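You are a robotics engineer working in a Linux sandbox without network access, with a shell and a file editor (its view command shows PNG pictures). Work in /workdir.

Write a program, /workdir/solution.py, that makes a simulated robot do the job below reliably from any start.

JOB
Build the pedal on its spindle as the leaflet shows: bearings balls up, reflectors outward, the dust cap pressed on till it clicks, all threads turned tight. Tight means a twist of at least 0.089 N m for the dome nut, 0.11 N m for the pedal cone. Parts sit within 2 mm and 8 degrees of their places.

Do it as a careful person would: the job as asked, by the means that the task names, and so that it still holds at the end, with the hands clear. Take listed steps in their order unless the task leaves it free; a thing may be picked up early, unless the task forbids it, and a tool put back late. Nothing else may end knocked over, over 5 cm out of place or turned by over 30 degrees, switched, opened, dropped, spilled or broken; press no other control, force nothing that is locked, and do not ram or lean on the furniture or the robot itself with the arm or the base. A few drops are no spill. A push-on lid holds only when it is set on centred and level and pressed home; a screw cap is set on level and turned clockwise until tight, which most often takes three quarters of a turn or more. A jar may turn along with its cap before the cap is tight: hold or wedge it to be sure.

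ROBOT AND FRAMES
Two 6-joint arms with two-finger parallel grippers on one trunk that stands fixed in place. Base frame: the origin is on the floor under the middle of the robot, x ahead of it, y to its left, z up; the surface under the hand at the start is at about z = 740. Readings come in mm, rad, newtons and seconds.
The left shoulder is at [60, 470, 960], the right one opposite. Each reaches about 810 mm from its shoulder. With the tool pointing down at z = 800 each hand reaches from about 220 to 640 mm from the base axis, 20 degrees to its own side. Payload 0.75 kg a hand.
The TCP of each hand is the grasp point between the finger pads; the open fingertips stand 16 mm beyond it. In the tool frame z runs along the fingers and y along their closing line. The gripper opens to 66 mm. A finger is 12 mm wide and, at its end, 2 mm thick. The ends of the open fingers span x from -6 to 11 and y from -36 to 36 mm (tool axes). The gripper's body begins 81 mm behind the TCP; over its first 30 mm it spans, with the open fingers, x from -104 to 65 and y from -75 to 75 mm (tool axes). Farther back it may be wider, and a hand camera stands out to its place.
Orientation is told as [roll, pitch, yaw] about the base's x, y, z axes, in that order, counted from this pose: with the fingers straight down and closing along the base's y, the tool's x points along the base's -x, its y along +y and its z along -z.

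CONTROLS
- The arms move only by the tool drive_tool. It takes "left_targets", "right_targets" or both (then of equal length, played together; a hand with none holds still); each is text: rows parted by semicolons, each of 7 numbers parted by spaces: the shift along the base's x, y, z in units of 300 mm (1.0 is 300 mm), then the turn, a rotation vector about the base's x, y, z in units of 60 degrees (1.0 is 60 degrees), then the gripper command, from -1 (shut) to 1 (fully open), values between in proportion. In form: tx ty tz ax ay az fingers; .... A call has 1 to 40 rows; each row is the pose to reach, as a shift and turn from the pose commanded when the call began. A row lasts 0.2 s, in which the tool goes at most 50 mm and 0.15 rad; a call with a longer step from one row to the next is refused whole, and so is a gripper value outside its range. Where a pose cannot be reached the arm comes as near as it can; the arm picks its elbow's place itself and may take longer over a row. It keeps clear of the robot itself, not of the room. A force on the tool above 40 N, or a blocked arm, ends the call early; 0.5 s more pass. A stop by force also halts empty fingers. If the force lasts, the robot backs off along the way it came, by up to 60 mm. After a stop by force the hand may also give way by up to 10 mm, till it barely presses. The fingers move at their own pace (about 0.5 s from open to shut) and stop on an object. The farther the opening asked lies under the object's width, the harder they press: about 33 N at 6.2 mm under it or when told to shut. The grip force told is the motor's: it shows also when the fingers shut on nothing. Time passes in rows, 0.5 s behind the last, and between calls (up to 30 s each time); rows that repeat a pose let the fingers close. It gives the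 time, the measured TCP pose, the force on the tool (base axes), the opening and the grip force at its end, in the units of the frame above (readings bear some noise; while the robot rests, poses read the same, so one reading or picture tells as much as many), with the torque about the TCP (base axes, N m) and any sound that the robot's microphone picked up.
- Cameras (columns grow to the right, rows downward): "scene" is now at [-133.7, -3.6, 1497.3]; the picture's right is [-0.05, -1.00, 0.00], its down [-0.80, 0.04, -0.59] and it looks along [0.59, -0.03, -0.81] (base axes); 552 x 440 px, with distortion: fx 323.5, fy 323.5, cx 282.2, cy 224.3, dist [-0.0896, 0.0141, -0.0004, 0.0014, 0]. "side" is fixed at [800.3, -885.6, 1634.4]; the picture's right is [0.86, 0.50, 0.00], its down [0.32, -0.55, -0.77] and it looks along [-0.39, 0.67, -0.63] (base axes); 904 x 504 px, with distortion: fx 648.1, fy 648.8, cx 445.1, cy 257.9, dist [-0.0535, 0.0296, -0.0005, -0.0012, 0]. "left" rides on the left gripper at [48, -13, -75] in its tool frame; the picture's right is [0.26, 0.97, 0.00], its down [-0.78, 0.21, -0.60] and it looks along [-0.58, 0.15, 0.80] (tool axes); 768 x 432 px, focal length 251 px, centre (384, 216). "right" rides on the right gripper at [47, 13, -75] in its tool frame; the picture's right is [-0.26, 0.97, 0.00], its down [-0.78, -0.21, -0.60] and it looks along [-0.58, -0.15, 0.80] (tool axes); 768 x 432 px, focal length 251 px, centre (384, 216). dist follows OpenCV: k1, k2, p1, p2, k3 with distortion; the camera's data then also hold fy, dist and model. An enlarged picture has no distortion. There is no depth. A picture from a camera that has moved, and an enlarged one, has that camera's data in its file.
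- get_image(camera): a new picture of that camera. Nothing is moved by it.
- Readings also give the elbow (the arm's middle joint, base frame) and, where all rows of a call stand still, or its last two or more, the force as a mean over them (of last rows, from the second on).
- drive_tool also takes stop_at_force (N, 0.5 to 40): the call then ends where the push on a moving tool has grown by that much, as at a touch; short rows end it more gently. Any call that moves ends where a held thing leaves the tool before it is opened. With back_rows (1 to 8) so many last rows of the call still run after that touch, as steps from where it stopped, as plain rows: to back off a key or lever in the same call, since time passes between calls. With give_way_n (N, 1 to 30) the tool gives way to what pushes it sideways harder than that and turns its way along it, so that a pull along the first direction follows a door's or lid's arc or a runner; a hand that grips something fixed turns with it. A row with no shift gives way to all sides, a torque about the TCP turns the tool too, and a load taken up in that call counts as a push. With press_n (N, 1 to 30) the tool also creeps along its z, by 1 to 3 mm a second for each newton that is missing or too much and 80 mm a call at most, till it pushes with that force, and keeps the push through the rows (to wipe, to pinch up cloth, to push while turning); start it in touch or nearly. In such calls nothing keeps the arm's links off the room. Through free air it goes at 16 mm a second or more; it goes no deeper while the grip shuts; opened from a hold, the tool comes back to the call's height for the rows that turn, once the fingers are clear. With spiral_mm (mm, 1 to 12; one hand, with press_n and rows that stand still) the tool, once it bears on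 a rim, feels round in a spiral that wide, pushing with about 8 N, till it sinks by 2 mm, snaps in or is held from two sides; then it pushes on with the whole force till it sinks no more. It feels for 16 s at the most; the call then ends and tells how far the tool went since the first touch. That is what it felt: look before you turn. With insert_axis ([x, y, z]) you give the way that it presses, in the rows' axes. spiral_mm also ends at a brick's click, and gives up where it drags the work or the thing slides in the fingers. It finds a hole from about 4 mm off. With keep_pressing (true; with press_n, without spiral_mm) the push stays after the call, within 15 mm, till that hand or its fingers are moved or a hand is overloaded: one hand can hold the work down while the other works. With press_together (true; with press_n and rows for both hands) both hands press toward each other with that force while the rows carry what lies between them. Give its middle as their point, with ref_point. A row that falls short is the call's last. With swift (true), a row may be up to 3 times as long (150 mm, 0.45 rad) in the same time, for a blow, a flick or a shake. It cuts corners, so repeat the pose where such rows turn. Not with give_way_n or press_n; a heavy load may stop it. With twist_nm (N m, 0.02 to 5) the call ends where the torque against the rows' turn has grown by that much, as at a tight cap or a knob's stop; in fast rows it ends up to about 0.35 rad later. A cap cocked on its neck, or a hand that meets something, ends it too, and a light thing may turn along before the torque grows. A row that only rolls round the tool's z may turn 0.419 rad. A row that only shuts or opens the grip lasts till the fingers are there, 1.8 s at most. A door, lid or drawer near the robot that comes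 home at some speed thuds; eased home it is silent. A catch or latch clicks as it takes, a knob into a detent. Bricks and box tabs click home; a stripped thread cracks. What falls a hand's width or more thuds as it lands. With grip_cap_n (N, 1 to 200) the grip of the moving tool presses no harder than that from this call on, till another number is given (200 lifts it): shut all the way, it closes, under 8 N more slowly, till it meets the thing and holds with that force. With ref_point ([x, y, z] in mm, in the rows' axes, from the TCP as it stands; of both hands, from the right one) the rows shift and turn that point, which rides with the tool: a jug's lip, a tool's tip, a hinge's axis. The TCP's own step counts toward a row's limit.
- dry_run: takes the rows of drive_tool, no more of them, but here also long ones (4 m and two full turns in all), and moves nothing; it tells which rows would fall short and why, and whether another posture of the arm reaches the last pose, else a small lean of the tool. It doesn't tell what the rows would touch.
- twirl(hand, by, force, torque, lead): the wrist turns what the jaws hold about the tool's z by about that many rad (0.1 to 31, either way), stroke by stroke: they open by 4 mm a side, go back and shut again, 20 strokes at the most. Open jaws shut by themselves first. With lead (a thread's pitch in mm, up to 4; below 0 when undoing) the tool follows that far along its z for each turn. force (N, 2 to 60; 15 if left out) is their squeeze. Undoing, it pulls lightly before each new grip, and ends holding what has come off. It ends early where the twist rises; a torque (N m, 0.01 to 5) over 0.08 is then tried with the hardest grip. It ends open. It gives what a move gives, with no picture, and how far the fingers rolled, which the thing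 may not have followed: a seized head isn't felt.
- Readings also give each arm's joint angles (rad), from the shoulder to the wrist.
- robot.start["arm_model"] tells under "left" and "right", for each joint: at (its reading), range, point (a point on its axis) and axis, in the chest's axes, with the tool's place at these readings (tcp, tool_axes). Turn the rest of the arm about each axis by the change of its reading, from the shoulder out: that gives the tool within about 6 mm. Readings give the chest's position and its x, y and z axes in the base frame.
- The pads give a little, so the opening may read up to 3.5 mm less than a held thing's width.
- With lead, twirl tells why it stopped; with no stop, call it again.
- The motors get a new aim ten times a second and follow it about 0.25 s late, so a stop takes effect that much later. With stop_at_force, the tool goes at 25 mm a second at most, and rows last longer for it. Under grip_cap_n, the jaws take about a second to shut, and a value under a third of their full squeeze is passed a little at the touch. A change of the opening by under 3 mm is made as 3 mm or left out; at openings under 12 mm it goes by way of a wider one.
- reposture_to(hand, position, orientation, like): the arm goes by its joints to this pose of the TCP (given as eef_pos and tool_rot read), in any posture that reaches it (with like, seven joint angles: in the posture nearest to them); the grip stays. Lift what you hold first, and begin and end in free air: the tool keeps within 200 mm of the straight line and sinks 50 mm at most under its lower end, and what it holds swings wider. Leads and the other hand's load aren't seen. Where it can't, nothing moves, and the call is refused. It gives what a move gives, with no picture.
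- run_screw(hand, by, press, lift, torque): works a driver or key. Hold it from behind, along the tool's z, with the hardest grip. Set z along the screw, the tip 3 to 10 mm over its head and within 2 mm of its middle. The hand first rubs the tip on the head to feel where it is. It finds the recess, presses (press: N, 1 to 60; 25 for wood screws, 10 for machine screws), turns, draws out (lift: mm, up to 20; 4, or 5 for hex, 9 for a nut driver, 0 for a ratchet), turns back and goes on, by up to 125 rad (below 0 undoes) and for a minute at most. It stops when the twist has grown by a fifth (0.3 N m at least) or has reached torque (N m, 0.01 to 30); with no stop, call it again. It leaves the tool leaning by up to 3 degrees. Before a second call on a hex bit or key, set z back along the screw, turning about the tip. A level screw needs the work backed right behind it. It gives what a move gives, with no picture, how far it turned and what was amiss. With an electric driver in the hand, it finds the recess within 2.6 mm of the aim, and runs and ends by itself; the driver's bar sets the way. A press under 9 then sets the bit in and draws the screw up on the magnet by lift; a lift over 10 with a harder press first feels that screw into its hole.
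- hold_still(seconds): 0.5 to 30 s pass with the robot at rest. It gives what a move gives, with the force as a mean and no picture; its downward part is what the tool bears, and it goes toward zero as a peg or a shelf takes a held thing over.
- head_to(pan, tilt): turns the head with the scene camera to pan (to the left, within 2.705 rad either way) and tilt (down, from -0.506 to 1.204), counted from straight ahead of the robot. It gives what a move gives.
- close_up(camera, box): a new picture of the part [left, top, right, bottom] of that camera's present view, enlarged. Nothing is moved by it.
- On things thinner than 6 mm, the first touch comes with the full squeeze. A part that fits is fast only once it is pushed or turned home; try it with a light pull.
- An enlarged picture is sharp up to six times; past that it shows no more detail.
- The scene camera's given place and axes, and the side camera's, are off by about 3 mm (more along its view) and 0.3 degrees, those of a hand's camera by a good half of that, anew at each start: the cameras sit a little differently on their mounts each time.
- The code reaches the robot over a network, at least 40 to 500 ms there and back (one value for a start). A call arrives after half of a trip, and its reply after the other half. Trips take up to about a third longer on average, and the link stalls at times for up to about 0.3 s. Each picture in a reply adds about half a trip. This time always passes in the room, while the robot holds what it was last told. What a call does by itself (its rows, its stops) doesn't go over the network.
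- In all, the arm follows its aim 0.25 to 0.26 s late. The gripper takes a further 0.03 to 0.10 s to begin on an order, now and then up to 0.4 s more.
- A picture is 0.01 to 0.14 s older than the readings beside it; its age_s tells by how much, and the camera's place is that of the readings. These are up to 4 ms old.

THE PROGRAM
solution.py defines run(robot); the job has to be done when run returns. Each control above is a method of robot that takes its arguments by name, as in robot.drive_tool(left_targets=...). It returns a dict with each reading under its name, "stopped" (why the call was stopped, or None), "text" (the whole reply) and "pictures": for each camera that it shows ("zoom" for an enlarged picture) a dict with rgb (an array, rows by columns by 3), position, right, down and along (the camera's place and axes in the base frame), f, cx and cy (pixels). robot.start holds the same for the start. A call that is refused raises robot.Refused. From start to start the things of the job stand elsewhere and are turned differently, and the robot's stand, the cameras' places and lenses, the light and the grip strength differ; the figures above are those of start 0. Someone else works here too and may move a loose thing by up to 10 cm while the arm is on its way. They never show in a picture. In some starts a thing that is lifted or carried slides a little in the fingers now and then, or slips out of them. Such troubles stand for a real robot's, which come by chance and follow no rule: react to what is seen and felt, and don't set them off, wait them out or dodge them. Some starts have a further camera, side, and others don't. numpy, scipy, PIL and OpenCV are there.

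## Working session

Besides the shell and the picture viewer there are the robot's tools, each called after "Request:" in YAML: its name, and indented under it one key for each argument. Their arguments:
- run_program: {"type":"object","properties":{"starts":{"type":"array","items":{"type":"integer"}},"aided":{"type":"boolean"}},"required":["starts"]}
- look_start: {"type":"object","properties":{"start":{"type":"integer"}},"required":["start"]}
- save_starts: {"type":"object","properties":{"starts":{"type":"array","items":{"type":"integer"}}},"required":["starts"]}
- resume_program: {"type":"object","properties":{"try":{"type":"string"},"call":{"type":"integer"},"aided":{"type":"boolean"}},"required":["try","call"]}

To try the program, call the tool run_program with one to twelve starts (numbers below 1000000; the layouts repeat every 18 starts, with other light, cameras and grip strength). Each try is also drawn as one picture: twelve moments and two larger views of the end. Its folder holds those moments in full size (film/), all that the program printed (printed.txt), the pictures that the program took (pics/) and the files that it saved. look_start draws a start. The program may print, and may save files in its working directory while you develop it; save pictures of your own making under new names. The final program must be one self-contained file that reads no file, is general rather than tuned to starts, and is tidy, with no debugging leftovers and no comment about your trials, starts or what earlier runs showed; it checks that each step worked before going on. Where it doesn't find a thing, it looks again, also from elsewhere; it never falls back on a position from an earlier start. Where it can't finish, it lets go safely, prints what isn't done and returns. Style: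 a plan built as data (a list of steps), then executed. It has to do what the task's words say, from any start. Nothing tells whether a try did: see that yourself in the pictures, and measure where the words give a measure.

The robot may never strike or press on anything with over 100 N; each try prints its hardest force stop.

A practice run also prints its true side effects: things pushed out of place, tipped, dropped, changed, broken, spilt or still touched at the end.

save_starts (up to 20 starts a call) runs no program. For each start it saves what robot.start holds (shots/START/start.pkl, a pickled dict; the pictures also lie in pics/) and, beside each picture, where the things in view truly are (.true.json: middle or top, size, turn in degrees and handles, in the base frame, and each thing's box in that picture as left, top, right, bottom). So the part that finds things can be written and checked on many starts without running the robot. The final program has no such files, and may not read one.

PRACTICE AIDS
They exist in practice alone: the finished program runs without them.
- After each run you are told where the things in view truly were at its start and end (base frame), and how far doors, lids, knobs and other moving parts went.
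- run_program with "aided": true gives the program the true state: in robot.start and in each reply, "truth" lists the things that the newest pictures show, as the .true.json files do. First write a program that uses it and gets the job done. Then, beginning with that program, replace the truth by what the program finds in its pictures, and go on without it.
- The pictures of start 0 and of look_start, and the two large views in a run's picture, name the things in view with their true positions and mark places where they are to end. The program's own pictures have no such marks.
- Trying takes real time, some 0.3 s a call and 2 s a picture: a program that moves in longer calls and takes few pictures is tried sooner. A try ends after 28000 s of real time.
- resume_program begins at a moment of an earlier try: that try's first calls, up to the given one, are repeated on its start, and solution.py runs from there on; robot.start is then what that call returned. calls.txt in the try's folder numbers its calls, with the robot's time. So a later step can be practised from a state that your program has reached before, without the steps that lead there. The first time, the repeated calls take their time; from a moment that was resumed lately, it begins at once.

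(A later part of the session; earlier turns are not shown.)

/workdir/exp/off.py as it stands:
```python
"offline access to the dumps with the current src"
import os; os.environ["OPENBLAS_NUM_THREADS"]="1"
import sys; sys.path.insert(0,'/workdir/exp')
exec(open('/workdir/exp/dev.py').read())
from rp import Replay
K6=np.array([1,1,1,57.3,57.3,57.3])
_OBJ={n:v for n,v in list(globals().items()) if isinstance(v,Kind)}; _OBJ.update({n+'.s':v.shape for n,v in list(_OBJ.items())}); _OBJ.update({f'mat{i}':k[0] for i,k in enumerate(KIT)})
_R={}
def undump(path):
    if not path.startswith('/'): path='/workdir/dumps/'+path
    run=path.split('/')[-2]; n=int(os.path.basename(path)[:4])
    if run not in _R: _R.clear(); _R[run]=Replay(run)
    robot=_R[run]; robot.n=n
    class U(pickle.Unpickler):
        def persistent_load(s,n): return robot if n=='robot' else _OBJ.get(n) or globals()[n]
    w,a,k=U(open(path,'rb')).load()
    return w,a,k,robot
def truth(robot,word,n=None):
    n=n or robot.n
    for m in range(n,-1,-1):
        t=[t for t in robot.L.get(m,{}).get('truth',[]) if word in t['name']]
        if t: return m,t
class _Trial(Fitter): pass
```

```bash
cd /workdir && ls && wc -l src/*.py && cat build.sh && ls runs | tail -30
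```

```text
_e.py
build.sh
cache
dumps
ed.py
exp
pics
runs
shots
solution.py
src
src_v1
start0
tools_mont.py
up.py
v
   127 src/10_geometry.py
   233 src/20_shape.py
   272 src/25_models.py
   278 src/30_fit.py
   361 src/40_arm.py
   167 src/45_finding.py
   181 src/50_bench.py
   297 src/60_planning.py
   639 src/70_skills.py
    61 src/80_plan.py
  2616 total
#!/bin/bash
# build.sh            -> final solution.py ;  build.sh exp/x.py ... -> with the harness and these files appended
cd /workdir
if [ $# -eq 0 ]; then cat src/[0-9]*.py > solution.py; else (echo 'import os; os.environ["OPENBLAS_NUM_THREADS"]="1"'; cat src/[0-9]*.py exp/harness.py "$@") > solution.py; fi
python -c "import ast;ast.parse(open('/workdir/solution.py').read())" && wc -l solution.py
python3 /workdir/exp/lint.py
039_start2
039_start3
039_start4
039_start5
039_start7
040_start1
041_start54
041_start56
041_start60
041_start62
041_start63
041_start64
041_start66
041_start67
041_start68
041_start69
041_start70
041_start71
042_start72
042_start73
042_start75
042_start76
042_start77
042_start79
042_start81
042_start83
042_start84
042_start85
042_start86
042_start89
```

```bash
cd /workdir && cat src/45_finding.py && cat exp/sv.py
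```

```text
# ---------------------------------------------------------------- finding things

class Ground:
    """The table with the mats on it."""

    bodies = ()     # what else it is made of

    def __init__(self, mats=()):
        self.mats = list(mats)

    def spots(self, pitch):
        """A grid over it, as far as the arms reach."""
        return np.mgrid[190:700:pitch, -620:620:pitch, TABLE:TABLE + 1].reshape(3, -1).T

    def beyond(self, points):
        """The level way from the nearest mat to each point."""
        ways = np.full(np.shape(points), 1e4)
        for mat in self.mats:
            local = carry(inverse(mat.pose), points)
            way = (local - np.clip(local, -MAT / 2, MAT / 2)) * (1, 1, 0) @ mat.pose[:3, :3].T
            ways = np.where((norm(way, axis=-1) < norm(ways, axis=-1))[..., None], way, ways)
        return ways

    def height(self, points):
        return TABLE + MAT[2] * (norm(self.beyond(points), axis=-1) == 0)

    def rested(self, shape, axes, spots):
        """Poses of the shape as it lies, turned so, at each spot; over the edge of a mat it leans."""
        corners = shape.corners @ axes.T
        foot = corners[corners[:, 2] < corners[:, 2].min() + 1]
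        middle = np.r_[(corners.min(0) + corners.max(0))[:2] / 2, corners[:, 2].min()]
        ways = self.beyond(spots)
        distances, spans = norm(ways, axis=1), (unit(ways) @ (foot - middle).T).max(1)
        slopes = ((distances > 0) & (distances < spans)) * np.minimum(0.75, MAT[2] / np.maximum(distances + spans, 1))
        turns = Rotation.from_rotvec(np.cross(UP, unit(ways)) * np.arcsin(slopes)[:, None]).as_matrix()
        frames = np.tile(np.eye(4), (len(spots), 1, 1))
        frames[:, :3, :3] = turns @ axes
        frames[:, :3, 3] = np.c_[spots[:, :2], self.height(spots) + spans * slopes] - turns @ middle
        return frames


class Ledges(Ground):
    """The level faces of the jig and the pedal, on which a part may land."""

    def __init__(self, bodies):
        super().__init__()
        self.bodies = bodies

    def spots(self, pitch):
        grid = carry(self.bodies[0].pose, np.mgrid[-65:66:pitch, -48:49:pitch, 0:1].reshape(3, -1).T)
        grid = np.vstack([grid + level * UP for level in LEDGES])
        under, over = (np.min([body.gap(grid + rise * UP) for body in self.bodies], axis=0) for rise in (-0.5, 2))
        return grid[(under < 0) & (over > 1.5)]

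    def height(self, points):
        return points[:, 2]


class Finder:
    """Looks for shapes all over one picture, outside what is known already."""

    def __init__(self, sight, ground, known):
        self.sight, self.picture, self.ground, self.known = sight, sight.pictures[-1], ground, list(known)
        self.open = np.ones((1, *self.picture.colours.shape[1:]), np.float32)
        for body in self.known:
            if body not in (*ground.mats, *ground.bodies):
                pixels = np.clip(sight.pixels(self.picture, body.corners), -5000, 5000)
                cv2.fillConvexPoly(self.open[0], cv2.convexHull(np.int32(pixels + 1.5)), 0.2)
        edges = [sight.samples(body, self.picture, self.known)[1:3] for body in (*ground.mats, *ground.bodies)]
        self.edges = KDTree(np.vstack([(1e4, 1e4)] + [pixels + normals[:, ::-1] * (k, -k) for pixels, normals in edges for k in range(-6, 7, 3)]))

    def spots(self, pitch):
        grid = self.ground.spots(pitch)
        return grid[self.picture.shows(self.sight.pixels(self.picture, grid))]

    def rate(self, shape, frames, pitch):
        """Rough scores for poses that are all turned about alike."""
        sight, picture = self.sight, self.picture
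        body = Body(shape, pose(frames[:, :3, 3].mean(0), frames[0, :3, :3]))
        views = (inverse(sight.pose) @ frames @ inverse(body.pose))[:, :3].astype(np.float32)

        def pixels_of(points, chosen):
            return picture.project(np.float32(np.c_[points, np.ones(len(points))]) @ views[chosen].transpose(0, 2, 1))

        points, materials = sight.faces(body)
        pixels = pixels_of(points, slice(None))
        openness = picture.lookup(self.open, 0, pixels)
        scores = (picture.lookup(picture.colours, materials, pixels) * openness).sum(1) / (len(points) + 0.5)
        best = np.argsort(-scores)[:1 + len(frames) // 6]
        points, _, normals, weights, _ = sight.samples(body, picture)
        some = slice(None, None, 1 + len(points) // 120)
        shrink = int(np.clip(0.6 * pitch * picture.f / norm(body.place - sight.pose[:3, 3]), 2, 8))
        edges = picture.edginess(pixels_of(points[some], best), normals[some], shrink) @ weights[some] / (weights[some].sum() + 1)
        scores[best] = scores[best] + 4 * np.maximum(edges, 0) * (0.3 + scores[best])
        return scores

    def starts(self, shape, rest, period, pitch, keep):
        """The best few distinct poses of the shape in one way of lying."""
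        spots, rough, chosen = self.spots(pitch), [], []
        count = int(period * norm(np.ptp(shape.corners @ rest.T, axis=0)[:2]) / 3 / pitch) + 1
        for yaw in np.arange(count if len(spots) else 0) * period / count:
            frames = self.ground.rested(shape, rz(yaw) @ rest, spots)
            scores = self.rate(shape, frames, pitch)
            rough += [(scores[k], frames[k].copy()) for k in np.argsort(-scores)[:60]]
        marks = shape.corners[::1 + len(shape.corners) // 12]
        for _, frame in sorted(rough, key=lambda entry: -entry[0]):
            if len(chosen) < keep and all(norm(carry(frame, marks) - carry(other, marks), axis=1).mean() > 1.7 * pitch for other in chosen):
                chosen.append(frame)
        return chosen

    def find(self, shape, period, sides=(), perches=(), leaning=False):
        """The shape at its likeliest pose: on one of the perches, else upright, on one of its sides or leaning on something."""
        for body in (self.refine(shape, frame, 1.0) for frame in perches):
            if body.support > 0.36 and self.sight.likeness(body, self.known, self.open) > 0.3:
                return replace(body, support=body.support + 0.2)
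        pitch = 2.0 + norm(shape.corners[:, :2], axis=1).max() / 16
        groups = [self.starts(shape, np.eye(3), period, pitch, 9)] + [self.starts(shape, side, WHOLE, pitch, 4) for side in sides]
        bodies = [self.refine(shape, frame, pitch) for frame in sum(groups, [])]
        level = [(frame, (0, 0)) for frame in sum(groups, [])]
        leant = [(frame, tilt) for group in groups[:2] for frame in group[:3] for tilt in polygon(0, 0, 0.7, 6) if leaning]
        for starts, enough in ((level, 0.7), (leant, 0.55)):
            if self.ground.mats and max([body.support for body in bodies], default=0) < enough:
                bodies += [self.refine(shape, self.propped(Body(shape, frame), tilt), pitch, askew=True) for frame, tilt in starts]
        bodies.sort(key=lambda body: -body.support)
        return next((body for body in bodies if not self.clashes(body)), Body(shape, pose()))

    def propped(self, body, tilt):
        """The body's pose when it is tilted by this level turn and lifted clear, at the same place in the picture."""
        other = body.moved(pose(body.middle, turn([*tilt, 0])) @ pose(-body.middle) @ body.pose)
        ray, sunk = self.sight.pose[:3, 3] - body.middle, body.corners[:, 2].min() - other.corners[:, 2].min()
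        frames = [shifted(other.pose, ray / ray[2] * (sunk + rise)) for rise in (0, 3, 6, 9, 12)]
        return next((frame for frame in frames if not self.clashes(body.moved(frame))), frames[0])

    def refine(self, shape, frame, pitch, askew=False):
        swing = pitch / norm(np.ptp(carry(frame, shape.corners), axis=0)[:2]) * 2 / DEG
        body = Body(shape, frame, doubt(pitch, 3, 12, swing) if askew else doubt(pitch, 0.2, 0.2, swing))
        settle_on(self.sight, [body], body, self.known, keep=2)
        body.spread = fit([self.sight], [body], self.known, (3,), {body: frame})[body]
        body.support *= self.credit(body) * (0.9 if askew else 1)
        return body

    def credit(self, body):
        """Near 1 if the body is in view, has its colours and edges of its own, and stands out against the ground."""
        picture, pixels = self.picture, self.sight.pixels(self.picture, body.cloud)
        in_view = np.mean(picture.shows(pixels) & ~self.sight.hidden(body.cloud, self.known))
        ways = np.array(polygon(0, 0, 1, 24))
        rim = pixels[np.argmax(ways @ pixels.T, 1)] + 4 * ways
        rim = np.vstack([rim, (rim + np.roll(rim, 1, 0)) / 2])
        bare = picture.lookup(picture.colours, WOOD, rim) + picture.lookup(picture.colours, RED, rim)
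        apart = 1 if self.ground.bodies else np.maximum(bare, 0.7 - picture.lookup(self.open, 0, rim)).mean()
        own = self.edges.query(self.sight.samples(body, picture)[1])[0] > 2.5
        return np.prod(np.minimum(1, (0.3 + in_view, 0.35 + apart, 0.2 + own.sum() / (len(own) + 1)))) * (0.3 + 0.7 * self.sight.likeness(body, self.known, self.open))

    def clashes(self, body):
        core = np.vstack([body.cloud, (body.cloud + body.middle) / 2])
        return any(np.mean(other.gap(core) < -0.3) > 0.12 for other in self.known)

    def foreign(self):
        """Spots that show neither bare table nor a known thing, and all that lie beyond the table's near edge."""
        colours, spots = self.picture.colours, self.spots(6)
        plain = cv2.medianBlur(np.uint8(colours[WOOD] + colours[RED] + (self.open[0] < 1) > 0.3), 5)
        odd = self.picture.lookup(plain[None], 0, self.sight.pixels(self.picture, spots)) == 0
        standing = np.vstack([body.corners for body in self.known])
        halves = (spots @ way < (standing @ way).min() - margin for way in map(heading, np.arange(-25, 26) * DEG) for margin in range(0, 220, 4))
        return spots[odd | max(halves, key=lambda half: np.sum(odd[half & (spots[:, 0] > 220)] - 0.3))]


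"sv.py RUN..: the survey's matches on the logged pictures, against the truth"
exec(open('/workdir/exp/off.py').read())
def seek(b,part,sight):
    body=b.match(part,sight); part.found=body.support>0.25
    if part.found: part.adopt(body)
    else: part.support=body.support
Bench.seek=seek
for run in sys.argv[1:]:
    robot=Replay(run); b=Bench(robot); t0=time.process_time()
    Z=[n for n in range(45) if robot.L[n]['call']=='close_up' and robot.L[n]['kw']['camera']=='scene']
    robot.close_up=lambda camera,box: robot.reply(min(Z,key=lambda n:norm(np.subtract(robot.L[n]['kw']['box'],box))))
    b.survey(); T=sum([robot.L[n].get('truth',[]) for n in range(8)],[]); out=[]
    for p in b.parts:
        d=min([norm(t['centre'][:2]-p.middle[:2]) for t in T if p.name.split()[-1] in t['name']],default=0)
        out.append(f'{p.support*100:.0f}'+('X' if d>16 else ''))
    print(run,*out,f'cpu {time.process_time()-t0:.0f}',flush=True)
```

```bash
cd /workdir && for r in 042_start86 041_start69 041_start70 042_start76 042_start84 041_start56 041_start64 042_start81; do echo == $r; grep -a "match" runs/$r/say.txt | head -24 | cut -c1-110; done | head -120
```

```text
== 042_start86
[9]   match reflector 0.72 [594 -199 748] tilt 0
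[9]   match reflector 0.74 [606 -246 748] tilt 0
[9]   match seal 1.05 [447 -95 758] tilt 0
[9]   match bearing 0.74 [461 -150 758] tilt 0
[9]   match bearing 0.66 [532 -189 757] tilt 0
[9]   match washer 0.88 [476 -208 758] tilt 0
[9]   match washer 0.88 [489 -262 758] tilt 0
[9]   match dust cap 0.68 [559 -65 749] tilt 0
[9]   match dome nut 0.57 [525 -145 749] tilt 0
[9]   match dome nut 0.51 [499 -111 749] tilt 0
[10]   match dome nut 0.62 [499 -112 749] tilt 0
[10]   match cone 0.75 [528 -312 740] tilt 0
[11]   match tread block 0.70 [415 303 749] tilt 0
[11]   match tread block 0.66 [376 237 749] tilt 0
[11]   match outer plate 1.00 [354 351 759] tilt 0
[11]   match studded plate 0.67 [502 383 748] tilt 10
[11]   match barrel 0.70 [460 289 749] tilt 0
[199]   match bearing 0.80 [462 -151 758] tilt 0
[357]   match tread block 0.74 [294 263 754] tilt 79
[385]   match tread block 0.39 [309 165 752] tilt 90
[388]   match tread block 0.39 [309 165 752] tilt 90
[413]   match tread block 0.83 [438 135 752] tilt 90
[417]   match tread block 0.27 [500 51 754] tilt 90
[425]   match tread block 0.85 [420 31 752] tilt 90
== 041_start69
[9]   match reflector 0.67 [434 -126 750] tilt 0
[9]   match reflector 0.67 [440 -174 750] tilt 0
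[9]   match seal 1.07 [301 -5 757] tilt 0
[9]   match bearing 0.78 [309 -61 757] tilt 0
[9]   match bearing 0.72 [374 -109 758] tilt 0
[9]   match washer 1.02 [316 -121 758] tilt 0
[9]   match washer 1.02 [322 -176 758] tilt 0
[9]   match dust cap 0.67 [361 -46 749] tilt 0
[9]   match dome nut 0.57 [430 7 749] tilt 0
[9]   match dome nut 0.52 [445 -78 750] tilt 1
[10]   match dome nut 0.60 [445 -77 751] tilt 7
[10]   match cone 0.79 [360 22 749] tilt 0
[11]   match tread block 0.68 [372 411 749] tilt 0
[11]   match tread block 0.59 [319 405 749] tilt 0
[11]   match outer plate 0.99 [247 453 759] tilt 0
[11]   match studded plate 0.55 [426 267 756] tilt 99
[11]   match barrel 0.76 [314 358 749] tilt 0
[258]   match studded plate 0.31 [602 46 737] tilt 11
[266]   match studded plate 0.68 [463 109 740] tilt 0
[368]   match barrel 0.85 [316 357 749] tilt 0
[527]   match tread block 0.29 [300 278 750] tilt 17
[528]   match tread block 0.23 [293 276 749] tilt 0
[529]   match tread block 0.26 [291 262 749] tilt 0
[530]   match tread block 0.20 [270 273 749] tilt 0
== 041_start70
[9]   match reflector 0.67 [371 -364 749] tilt 0
[9]   match reflector 0.73 [369 -412 749] tilt 0
[9]   match seal 1.05 [259 -222 758] tilt 0
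[9]   match bearing 0.65 [257 -279 757] tilt 0
[9]   match bearing 0.62 [314 -336 757] tilt 0
[9]   match washer 0.97 [254 -339 758] tilt 0
[9]   match washer 1.01 [252 -394 758] tilt 0
[9]   match dust cap 0.66 [377 -258 749] tilt 0
[9]   match dome nut 0.55 [327 -304 749] tilt 0
[10]   match dome nut 0.67 [327 -304 749] tilt 0
[10]   match dome nut 0.51 [304 -229 749] tilt 0
[11]   match dome nut 0.67 [304 -230 749] tilt 0
[11]   match cone 0.72 [347 -441 749] tilt 0
[12]   match tread block 0.70 [323 152 749] tilt 0
[12]   match tread block 0.70 [421 114 749] tilt 0
[12]   match outer plate 1.03 [310 258 759] tilt 0
[12]   match studded plate 0.62 [438 173 749] tilt 0
[12]   match barrel 0.80 [353 197 749] tilt 0
== 042_start76
[9]   match tread block 0.72 [334 132 749] tilt 0
[9]   match tread block 0.72 [378 174 749] tilt 0
[9]   match outer plate 1.02 [335 288 759] tilt 0
[9]   match studded plate 0.63 [512 290 745] tilt 7
[9]   match barrel 0.72 [387 259 749] tilt 0
[10]   match reflector 0.70 [445 -297 748] tilt 1
[10]   match reflector 0.73 [447 -345 748] tilt 1
[10]   match seal 1.06 [323 -164 758] tilt 1
[10]   match bearing 0.72 [326 -221 758] tilt 1
[10]   match bearing 0.72 [387 -274 757] tilt 1
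[10]   match washer 0.99 [328 -281 758] tilt 1
[10]   match washer 0.98 [330 -336 757] tilt 1
[10]   match dust cap 0.68 [443 -192 749] tilt 0
[10]   match dome nut 0.56 [459 -244 749] tilt 0
[10]   match dome nut 0.49 [358 -177 749] tilt 1
[11]   match dome nut 0.61 [356 -178 752] tilt 5
[11]   match cone 0.59 [298 -384 746] tilt 35
[173]   match bearing 0.16 [590 -488 741] tilt 11
[174]   match bearing 0.00 [0 0 0] tilt 0
[175]   match bearing 0.26 [496 -480 740] tilt 0
[176]   match bearing 0.24 [494 -563 740] tilt 0
[177]   match bearing 0.13 [573 -105 738] tilt 7
[178]   match bearing 0.25 [498 -481 738] tilt 2
[179]   match bearing 0.15 [289 335 749] tilt 0
== 042_start84
[9]   match tread block 0.66 [309 229 749] tilt 0
[9]   match tread block 0.59 [357 265 749] tilt 0
[9]   match outer plate 0.99 [265 328 759] tilt 0
[9]   match studded plate 0.57 [451 391 740] tilt 0
[9]   match barrel 0.75 [352 185 749] tilt 0
[10]   match reflector 0.72 [490 -247 750] tilt 0
[10]   match reflector 0.75 [498 -294 750] tilt 0
[10]   match seal 1.05 [353 -129 757] tilt 0
[10]   match bearing 0.68 [362 -186 757] tilt 0
[10]   match bearing 0.69 [429 -231 757] tilt 0
[10]   match washer 0.94 [372 -245 758] tilt 0
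[10]   match washer 0.90 [380 -300 758] tilt 0
[10]   match dust cap 0.66 [475 -212 749] tilt 0
[10]   match dome nut 0.54 [437 -122 749] tilt 0
[11]   match dome nut 0.64 [437 -122 749] tilt 0
[11]   match dome nut 0.52 [409 -189 749] tilt 0
[12]   match dome nut 0.63 [409 -190 749] tilt 0
[12]   match cone 0.77 [340 -339 740] tilt 0
[153]   match bearing 0.65 [340 -107 749] tilt 0
[263]   match studded plate 0.62 [366 108 756] tilt 99
[291]   match studded plate 0.60 [460 415 741] tilt 0
[446]   match tread block 0.77 [235 259 761] tilt 90
[643]   match tread block 0.87 [370 199 760] tilt 90
[724]   match reflector 0.78 [374 -121 749] tilt 0
== 041_start56
```

```bash
cd /workdir && cat src/50_bench.py src/80_plan.py
```

```text
# ---------------------------------------------------------------- what is on the table

WORK_AREA = np.vstack([(470, 0, TABLE) + box(500, 1000, 0), (850, 0, TABLE + 270)])
FOUND = 0.42


class Bench:
    """What is known of the things on the table, and the looking that keeps it true."""

    def __init__(self, robot):
        self.robot = robot
        self.arms = [Arm(robot, name) for name in ("left", "right")]
        self.lens = Picture(robot.start["pictures"]["scene"])
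        self.ground, self.furniture, self.parts = Ground(), [Body(platform_shape(), pose())], []
        self.head = self.jig = self.foreign = None

    @property
    def fitted(self):
        return [part for part in self.parts if part.seat is not None]

    def bodies(self, *without):
        """Everything that stands on the table."""
        left_out = [*without, *(arm.part for arm in self.arms), *(part for part in self.parts if not part.found)]
        return [body for body in (self.jig, *self.ground.mats, *self.furniture, *self.parts) if body and body not in left_out]

    def glance(self, points):
        """The head camera's enlarged view of these points."""
        return Sight([enlarged(self.robot, "scene", self.lens, carry(inverse(self.head), points))], self.head)

    def survey(self):
        self.furniture, self.parts = self.furniture[:1], []
        for arm in self.arms:
            arm.go_home()
        for pan, tilt in ((0.0, 0.92), (0.2, 0.82), (-0.2, 1.0)):
            self.robot.head_to(pan=pan, tilt=tilt)
            self.head = Picture(self.robot.get_image(camera="scene")["pictures"]["scene"]).told
            if self.find_landmarks():
                break
        else:
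            raise Trouble("the jig and the two mats were not all found")
        for mat in self.ground.mats:
            sight = self.glance(carry(mat.pose, box(MAT[0] + 150, MAT[1] + 200, 90)))
            for kind, posts in dict(KIT)[mat.shape]:
                part = Part(kind.shape, mat.pose, name=kind.name, kind=kind, perches=[mat.pose @ pose(post) for post in posts])
                self.seek(part, sight)
                self.parts.append(part)
        self.foreign = KDTree(Finder(self.glance(WORK_AREA), self.ground, self.bodies(*self.furniture)).foreign())

    def find_landmarks(self):
        """Finds the jig, the mats and the leaflet, and by them corrects the head camera's pose."""
        whole, found, plain_mat = self.glance(WORK_AREA), [], mat_shape([], [])
        for shape, period in ((JIG.shape, HALF), (plain_mat, HALF), (plain_mat, HALF), (leaflet_shape(), WHOLE)):
            found.append(Finder(whole, Ground(), self.furniture + found).find(shape, period))
        if min(body.support for body in found) < 0.15:
            return False
        for k, shapes in enumerate(([JIG.shape], dict(KIT), dict(KIT))):
            finder = Finder(self.glance(found[k].surroundings(25)), Ground(), self.furniture)
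            options = [finder.refine(shape, found[k].pose @ upright(0, 0, 0, yaw), 3) for shape in shapes for yaw in (0, HALF)]
            found[k] = max(options, key=lambda body: body.support)
            whole.pictures.append(finder.picture)
        found, whole.spread = [body.moved(spread=doubt(5, 0, 0, 2)) for body in found], doubt(3, 4, 0.3, 0.3)
        fit([whole], found, self.furniture, (6, 4, 3, 3))
        jig, *mats, leaflet = (body.moved() for body in found)
        if min(body.support for body in (jig, *mats)) < 0.5 or mats[0].shape is mats[1].shape:
            return False
        self.head, self.ground, self.jig = whole.pose, Ground(mats), Part(jig.shape, jig.pose, name=JIG.name, kind=JIG)
        self.furniture.append(leaflet)
        return True

    def match(self, part, sight):
        """The best match for the part in a picture."""
        kind, known = part.kind, self.bodies(part)
        finder = Finder(sight, self.ground, known)
        best = finder.find(kind.shape, kind.period, (), part.perches)
        if best.support < 0.55 and (kind.sides or part.handled):
            best = finder.find(kind.shape, kind.period, kind.sides, part.perches, part.handled)
        if best.support < 0.55 and part.handled:
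            other = Finder(sight, Ledges([self.jig, *self.fitted]), known).find(kind.shape, kind.period, kind.sides)
            best = max(best, replace(other, support=0.9 * other.support), key=lambda body: body.support)
        return best

    def seek(self, part, sight):
        """Looks for a part with the head camera: in this picture, else all over the table. Tells whether it is found."""
        areas = sorted(itertools.product((310, 560), (-400, -135, 135, 400), (TABLE,)), key=lambda middle: norm(middle - part.place))
        best = None
        for sight in itertools.chain([sight], (self.glance(middle + box(330, 350, 40)) for middle in areas)):
            body = self.match(part, sight)
            if 0.25 < body.support < 0.55:
                body = self.match(part, self.glance(body.surroundings(20)))
            best = body if best is None or body.support > best.support else best
            if best.support > FOUND:
                break
        if best.support > 0.33:
            part.adopt(best)
        part.found = best.support > 0.33
        return part.found

    def landmark_at(self, frame, landmark, riders):
        """The landmark as the head camera finds it near this pose, partly hidden by what it carries."""
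        screens = self.furniture + [part.moved(frame @ inverse(landmark.pose) @ part.pose) for part in riders]
        return Finder(self.glance(landmark.moved(frame).surroundings(25)), Ground(), screens).refine(landmark.shape, frame, 3)

    def track_landmarks(self):
        """Finds the jig and the mats anew with the head camera; what they carry goes with them."""
        for landmark in (self.jig, *self.ground.mats):
            riders = self.fitted if landmark is self.jig else [
                part for part in self.bodies(self.jig, *self.ground.mats, *self.furniture) if landmark.gap(part.place[None])[0] < 12]
            best = self.landmark_at(landmark.pose, landmark, riders)
            if best.support < 0.5:
                rough = Finder(self.glance(landmark.surroundings(130)), Ground(), self.furniture).find(landmark.shape, HALF)
                least = HALF * round((yaw_of(landmark.pose) - yaw_of(rough.pose)) / HALF)
                for yaw, lead in ((least, 0), (least + HALF, 0.06)):
                    other = self.landmark_at(rough.pose @ upright(0, 0, 0, yaw), landmark, riders)
                    best = other if other.support > best.support + lead else best
            if best.support < 0.25:
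                raise Trouble("the jig or a mat was not found")
            change = upright(*best.place[:2], landmark.place[2], yaw_of(best.pose)) @ inverse(landmark.pose)
            if norm(carry(change, landmark.corners) - landmark.corners, axis=1).max() > 2.5:
                for body in (landmark, *riders):
                    body.pose = change @ body.pose
                for part in riders:
                    part.perches = [change @ perch for perch in part.perches]

    def guide(self, step):
        """What the step's part goes on."""
        return min((part for part in self.fitted if part.kind is step.guide), key=lambda part: abs(part.seat[0, 3] - step.x), default=self.jig)

    def landmark_near(self, point):
        return min([self.jig, *self.ground.mats], key=lambda body: body.gap(point[None])[0])

    def look(self, arm, anchor, close=None, needed=0.3):
        """Takes a picture and a close one of these points, and finds by the anchor where the hand is."""
        if arm.mount is arm.told_mount and not arm.load:
            arm.align_camera()
        sight, bodies = arm.sight([arm.picture()]), self.bodies()
        expected = sight.pose
        sight.spread = 2 * sight.spread
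        if settle_on(sight, [anchor], sight, bodies) < 0.45:
            sight.pose = expected
        if close is not None:
            sight.pictures.append(arm.picture(carry(expected @ inverse(sight.pose), close)))
        aids = [body.moved(spread=doubt(1.5, 0.2, 0, 0.4)) for body in [self.jig, *self.ground.mats] if body is not anchor]
        aids += [part.moved(spread=doubt(0.3, 0.15, 0.2, 1)) for part in self.fitted if anchor is self.jig]
        covariance = fit([sight], [anchor, *aids], bodies, (6, 3, 3), {sight: expected})[sight]
        if anchor.support < needed:
            raise Trouble(f"the {anchor.name or 'mat'} is not where it was")
        if anchor.support > 0.45:
            hand = sight.pose @ inverse(arm.mount)
            arm.linkage.learn(arm.told, hand, doubt_at(covariance, hand[:3, 3] - sight.pose[:3, 3]))
        sight.pose, sight.spread = arm.hand @ arm.mount, None
        return sight

    def refit(self, sight, part, spread, turns=1):
        """The part as it best fits the close picture; several turns of it may be tried."""
        sight, middle = replace(sight, pictures=sight.pictures[-1:]), pose(part.shape.bounds[0])
        if not part.kind.period:
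            unturned = np.eye(6) - 0.99 * block_diag(np.zeros((3, 3)), np.outer(part.pose[:3, 2], part.pose[:3, 2]))
            turns, spread = 1, unturned @ spread @ unturned
        starts = [part.pose @ middle @ upright(0, 0, 0, k * part.kind.period / turns) @ inverse(middle) for k in range(turns)]
        best = max((part.moved(start, spread) for start in starts), key=lambda body: settle_on(sight, [body], body, self.bodies(part)))
        best.spread = fit([sight], [best], self.bodies(part), (3,), {best: part.pose} if turns == 1 else None)[best]
        return best

    def study(self, arm, part, afresh):
        """Looks at a part on the table from the hand, and corrects its pose."""
        if part is self.jig:
            self.look(arm, part)
            return
        sight = self.look(arm, self.landmark_near(part.place), part.surroundings(14 if afresh else 7), 0)
        best = self.refit(sight, part, part.spread + doubt(2.5, 0.7, 0.4, 3), 4 if afresh and part.kind.radius < 30 else 1)
        if best.support < 0.55 and afresh:
            best = max(best, self.match(part, sight), key=lambda body: body.support)
        if best.support < FOUND:
            raise Trouble(f"the {part.name} is not where it was")
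        part.adopt(best)
        if afresh and part.kind.mouth and unit(carry(inverse(part.pose), sight.pose[:3, 3]) - part.kind.mouth[0][0])[2] > 0.5:
            inside, beside = (sight.brightness(carry(part.pose, points), self.bodies()) for points in part.kind.mouth)
            if min(len(inside), len(beside)) > 5:
                part.note_ends(np.mean(abs(inside - np.median(beside))) < 0.12)


# ---------------------------------------------------------------- the plan

@dataclass
class Gate:
    """An edge that a part must pass on its way down."""
    z: float                # above the table
    aim: float              # how near the part must be aimed there


@dataclass
class Step:
    title: str
    worker: type
    kind: Kind = None       # the part that is fitted
    x: float = 0.0          # its seat on the jig: along it,
    z: float = 0.0          # and above the table
    gates: tuple = ()
    guide: Kind = JIG       # what it goes on
    turns: float = 0.0      # of its thread
    twist: float = 0.0      # N m at the wrist, which include the wrist's friction and that of the hand's side load

    @property
    def depth(self):
        return self.gates[0].z - self.z

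    @property
    def seat(self):
        return upright(self.x, 0, self.z, HALF * (self.x < 0))


SPINDLE, SHOULDER, LIPS = Gate(129.0, 0.6), Gate(114.0, 0.3), Gate(46.7, 0.5)
STUD, SLOT, CUP = Gate(122.6, 0.4), Gate(110.3, 0.3), Gate(119.0, 0.3)
PLAN = [
    Step("find the parts", Surveyor),
    Step("bring the jig within reach", Hauler),
    Step("fit the seal", Fitter, SEAL, 0, 34.3, (SPINDLE, SHOULDER)),
    Step("fit the inner bearing", Fitter, BEARING, 0, 36.9, (SPINDLE, SHOULDER)),
    Step("fit the studded plate", Fitter, STUDDED_PLATE, 0, 42.0, (SPINDLE, SHOULDER, LIPS)),
    Step("fit the barrel", Fitter, BARREL, 0, 45.0, (SPINDLE, SHOULDER)),
    Step("fit the first tread block", Fitter, BLOCK, 32.0, 45.0, (STUD,), STUDDED_PLATE),
    Step("fit the second tread block", Fitter, BLOCK, -32.0, 45.0, (STUD,), STUDDED_PLATE),
    Step("fit the first reflector", Fitter, REFLECTOR, 41.3, 51.0, (SLOT,), BLOCK),
    Step("fit the second reflector", Fitter, REFLECTOR, -41.3, 51.0, (SLOT,), BLOCK),
    Step("fit the outer plate", Fitter, OUTER_PLATE, 0, 111.0, (SPINDLE, STUD), STUDDED_PLATE),
    Step("fit the first washer", Fitter, WASHER, 32.0, 114.0, (STUD,), OUTER_PLATE),
    Step("fit the second washer", Fitter, WASHER, -32.0, 114.0, (STUD,), OUTER_PLATE),
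    Step("screw on the first dome nut", Screwer, NUT, 32.0, 115.6, (STUD,), OUTER_PLATE, 6.5, 0.28),
    Step("screw on the second dome nut", Screwer, NUT, -32.0, 115.6, (STUD,), OUTER_PLATE, 6.5, 0.28),
    Step("fit the outer bearing", Fitter, BEARING, 0, 114.9, (SPINDLE, CUP)),
    Step("screw on the cone", Screwer, CONE, 0, 120.1, (SPINDLE,), JIG, 4.2, 0.28),
    Step("press on the dust cap", Snapper, CAP, 0, 114.8, (SPINDLE,)),
]


def run(robot):
    bench = Bench(robot)
    for count, step in enumerate(PLAN):
        if not step.worker(bench, step).carry_out():
            print("Not done: " + "; ".join(left.title for left in PLAN[count:]))
            return
    print("The pedal is built.")
```

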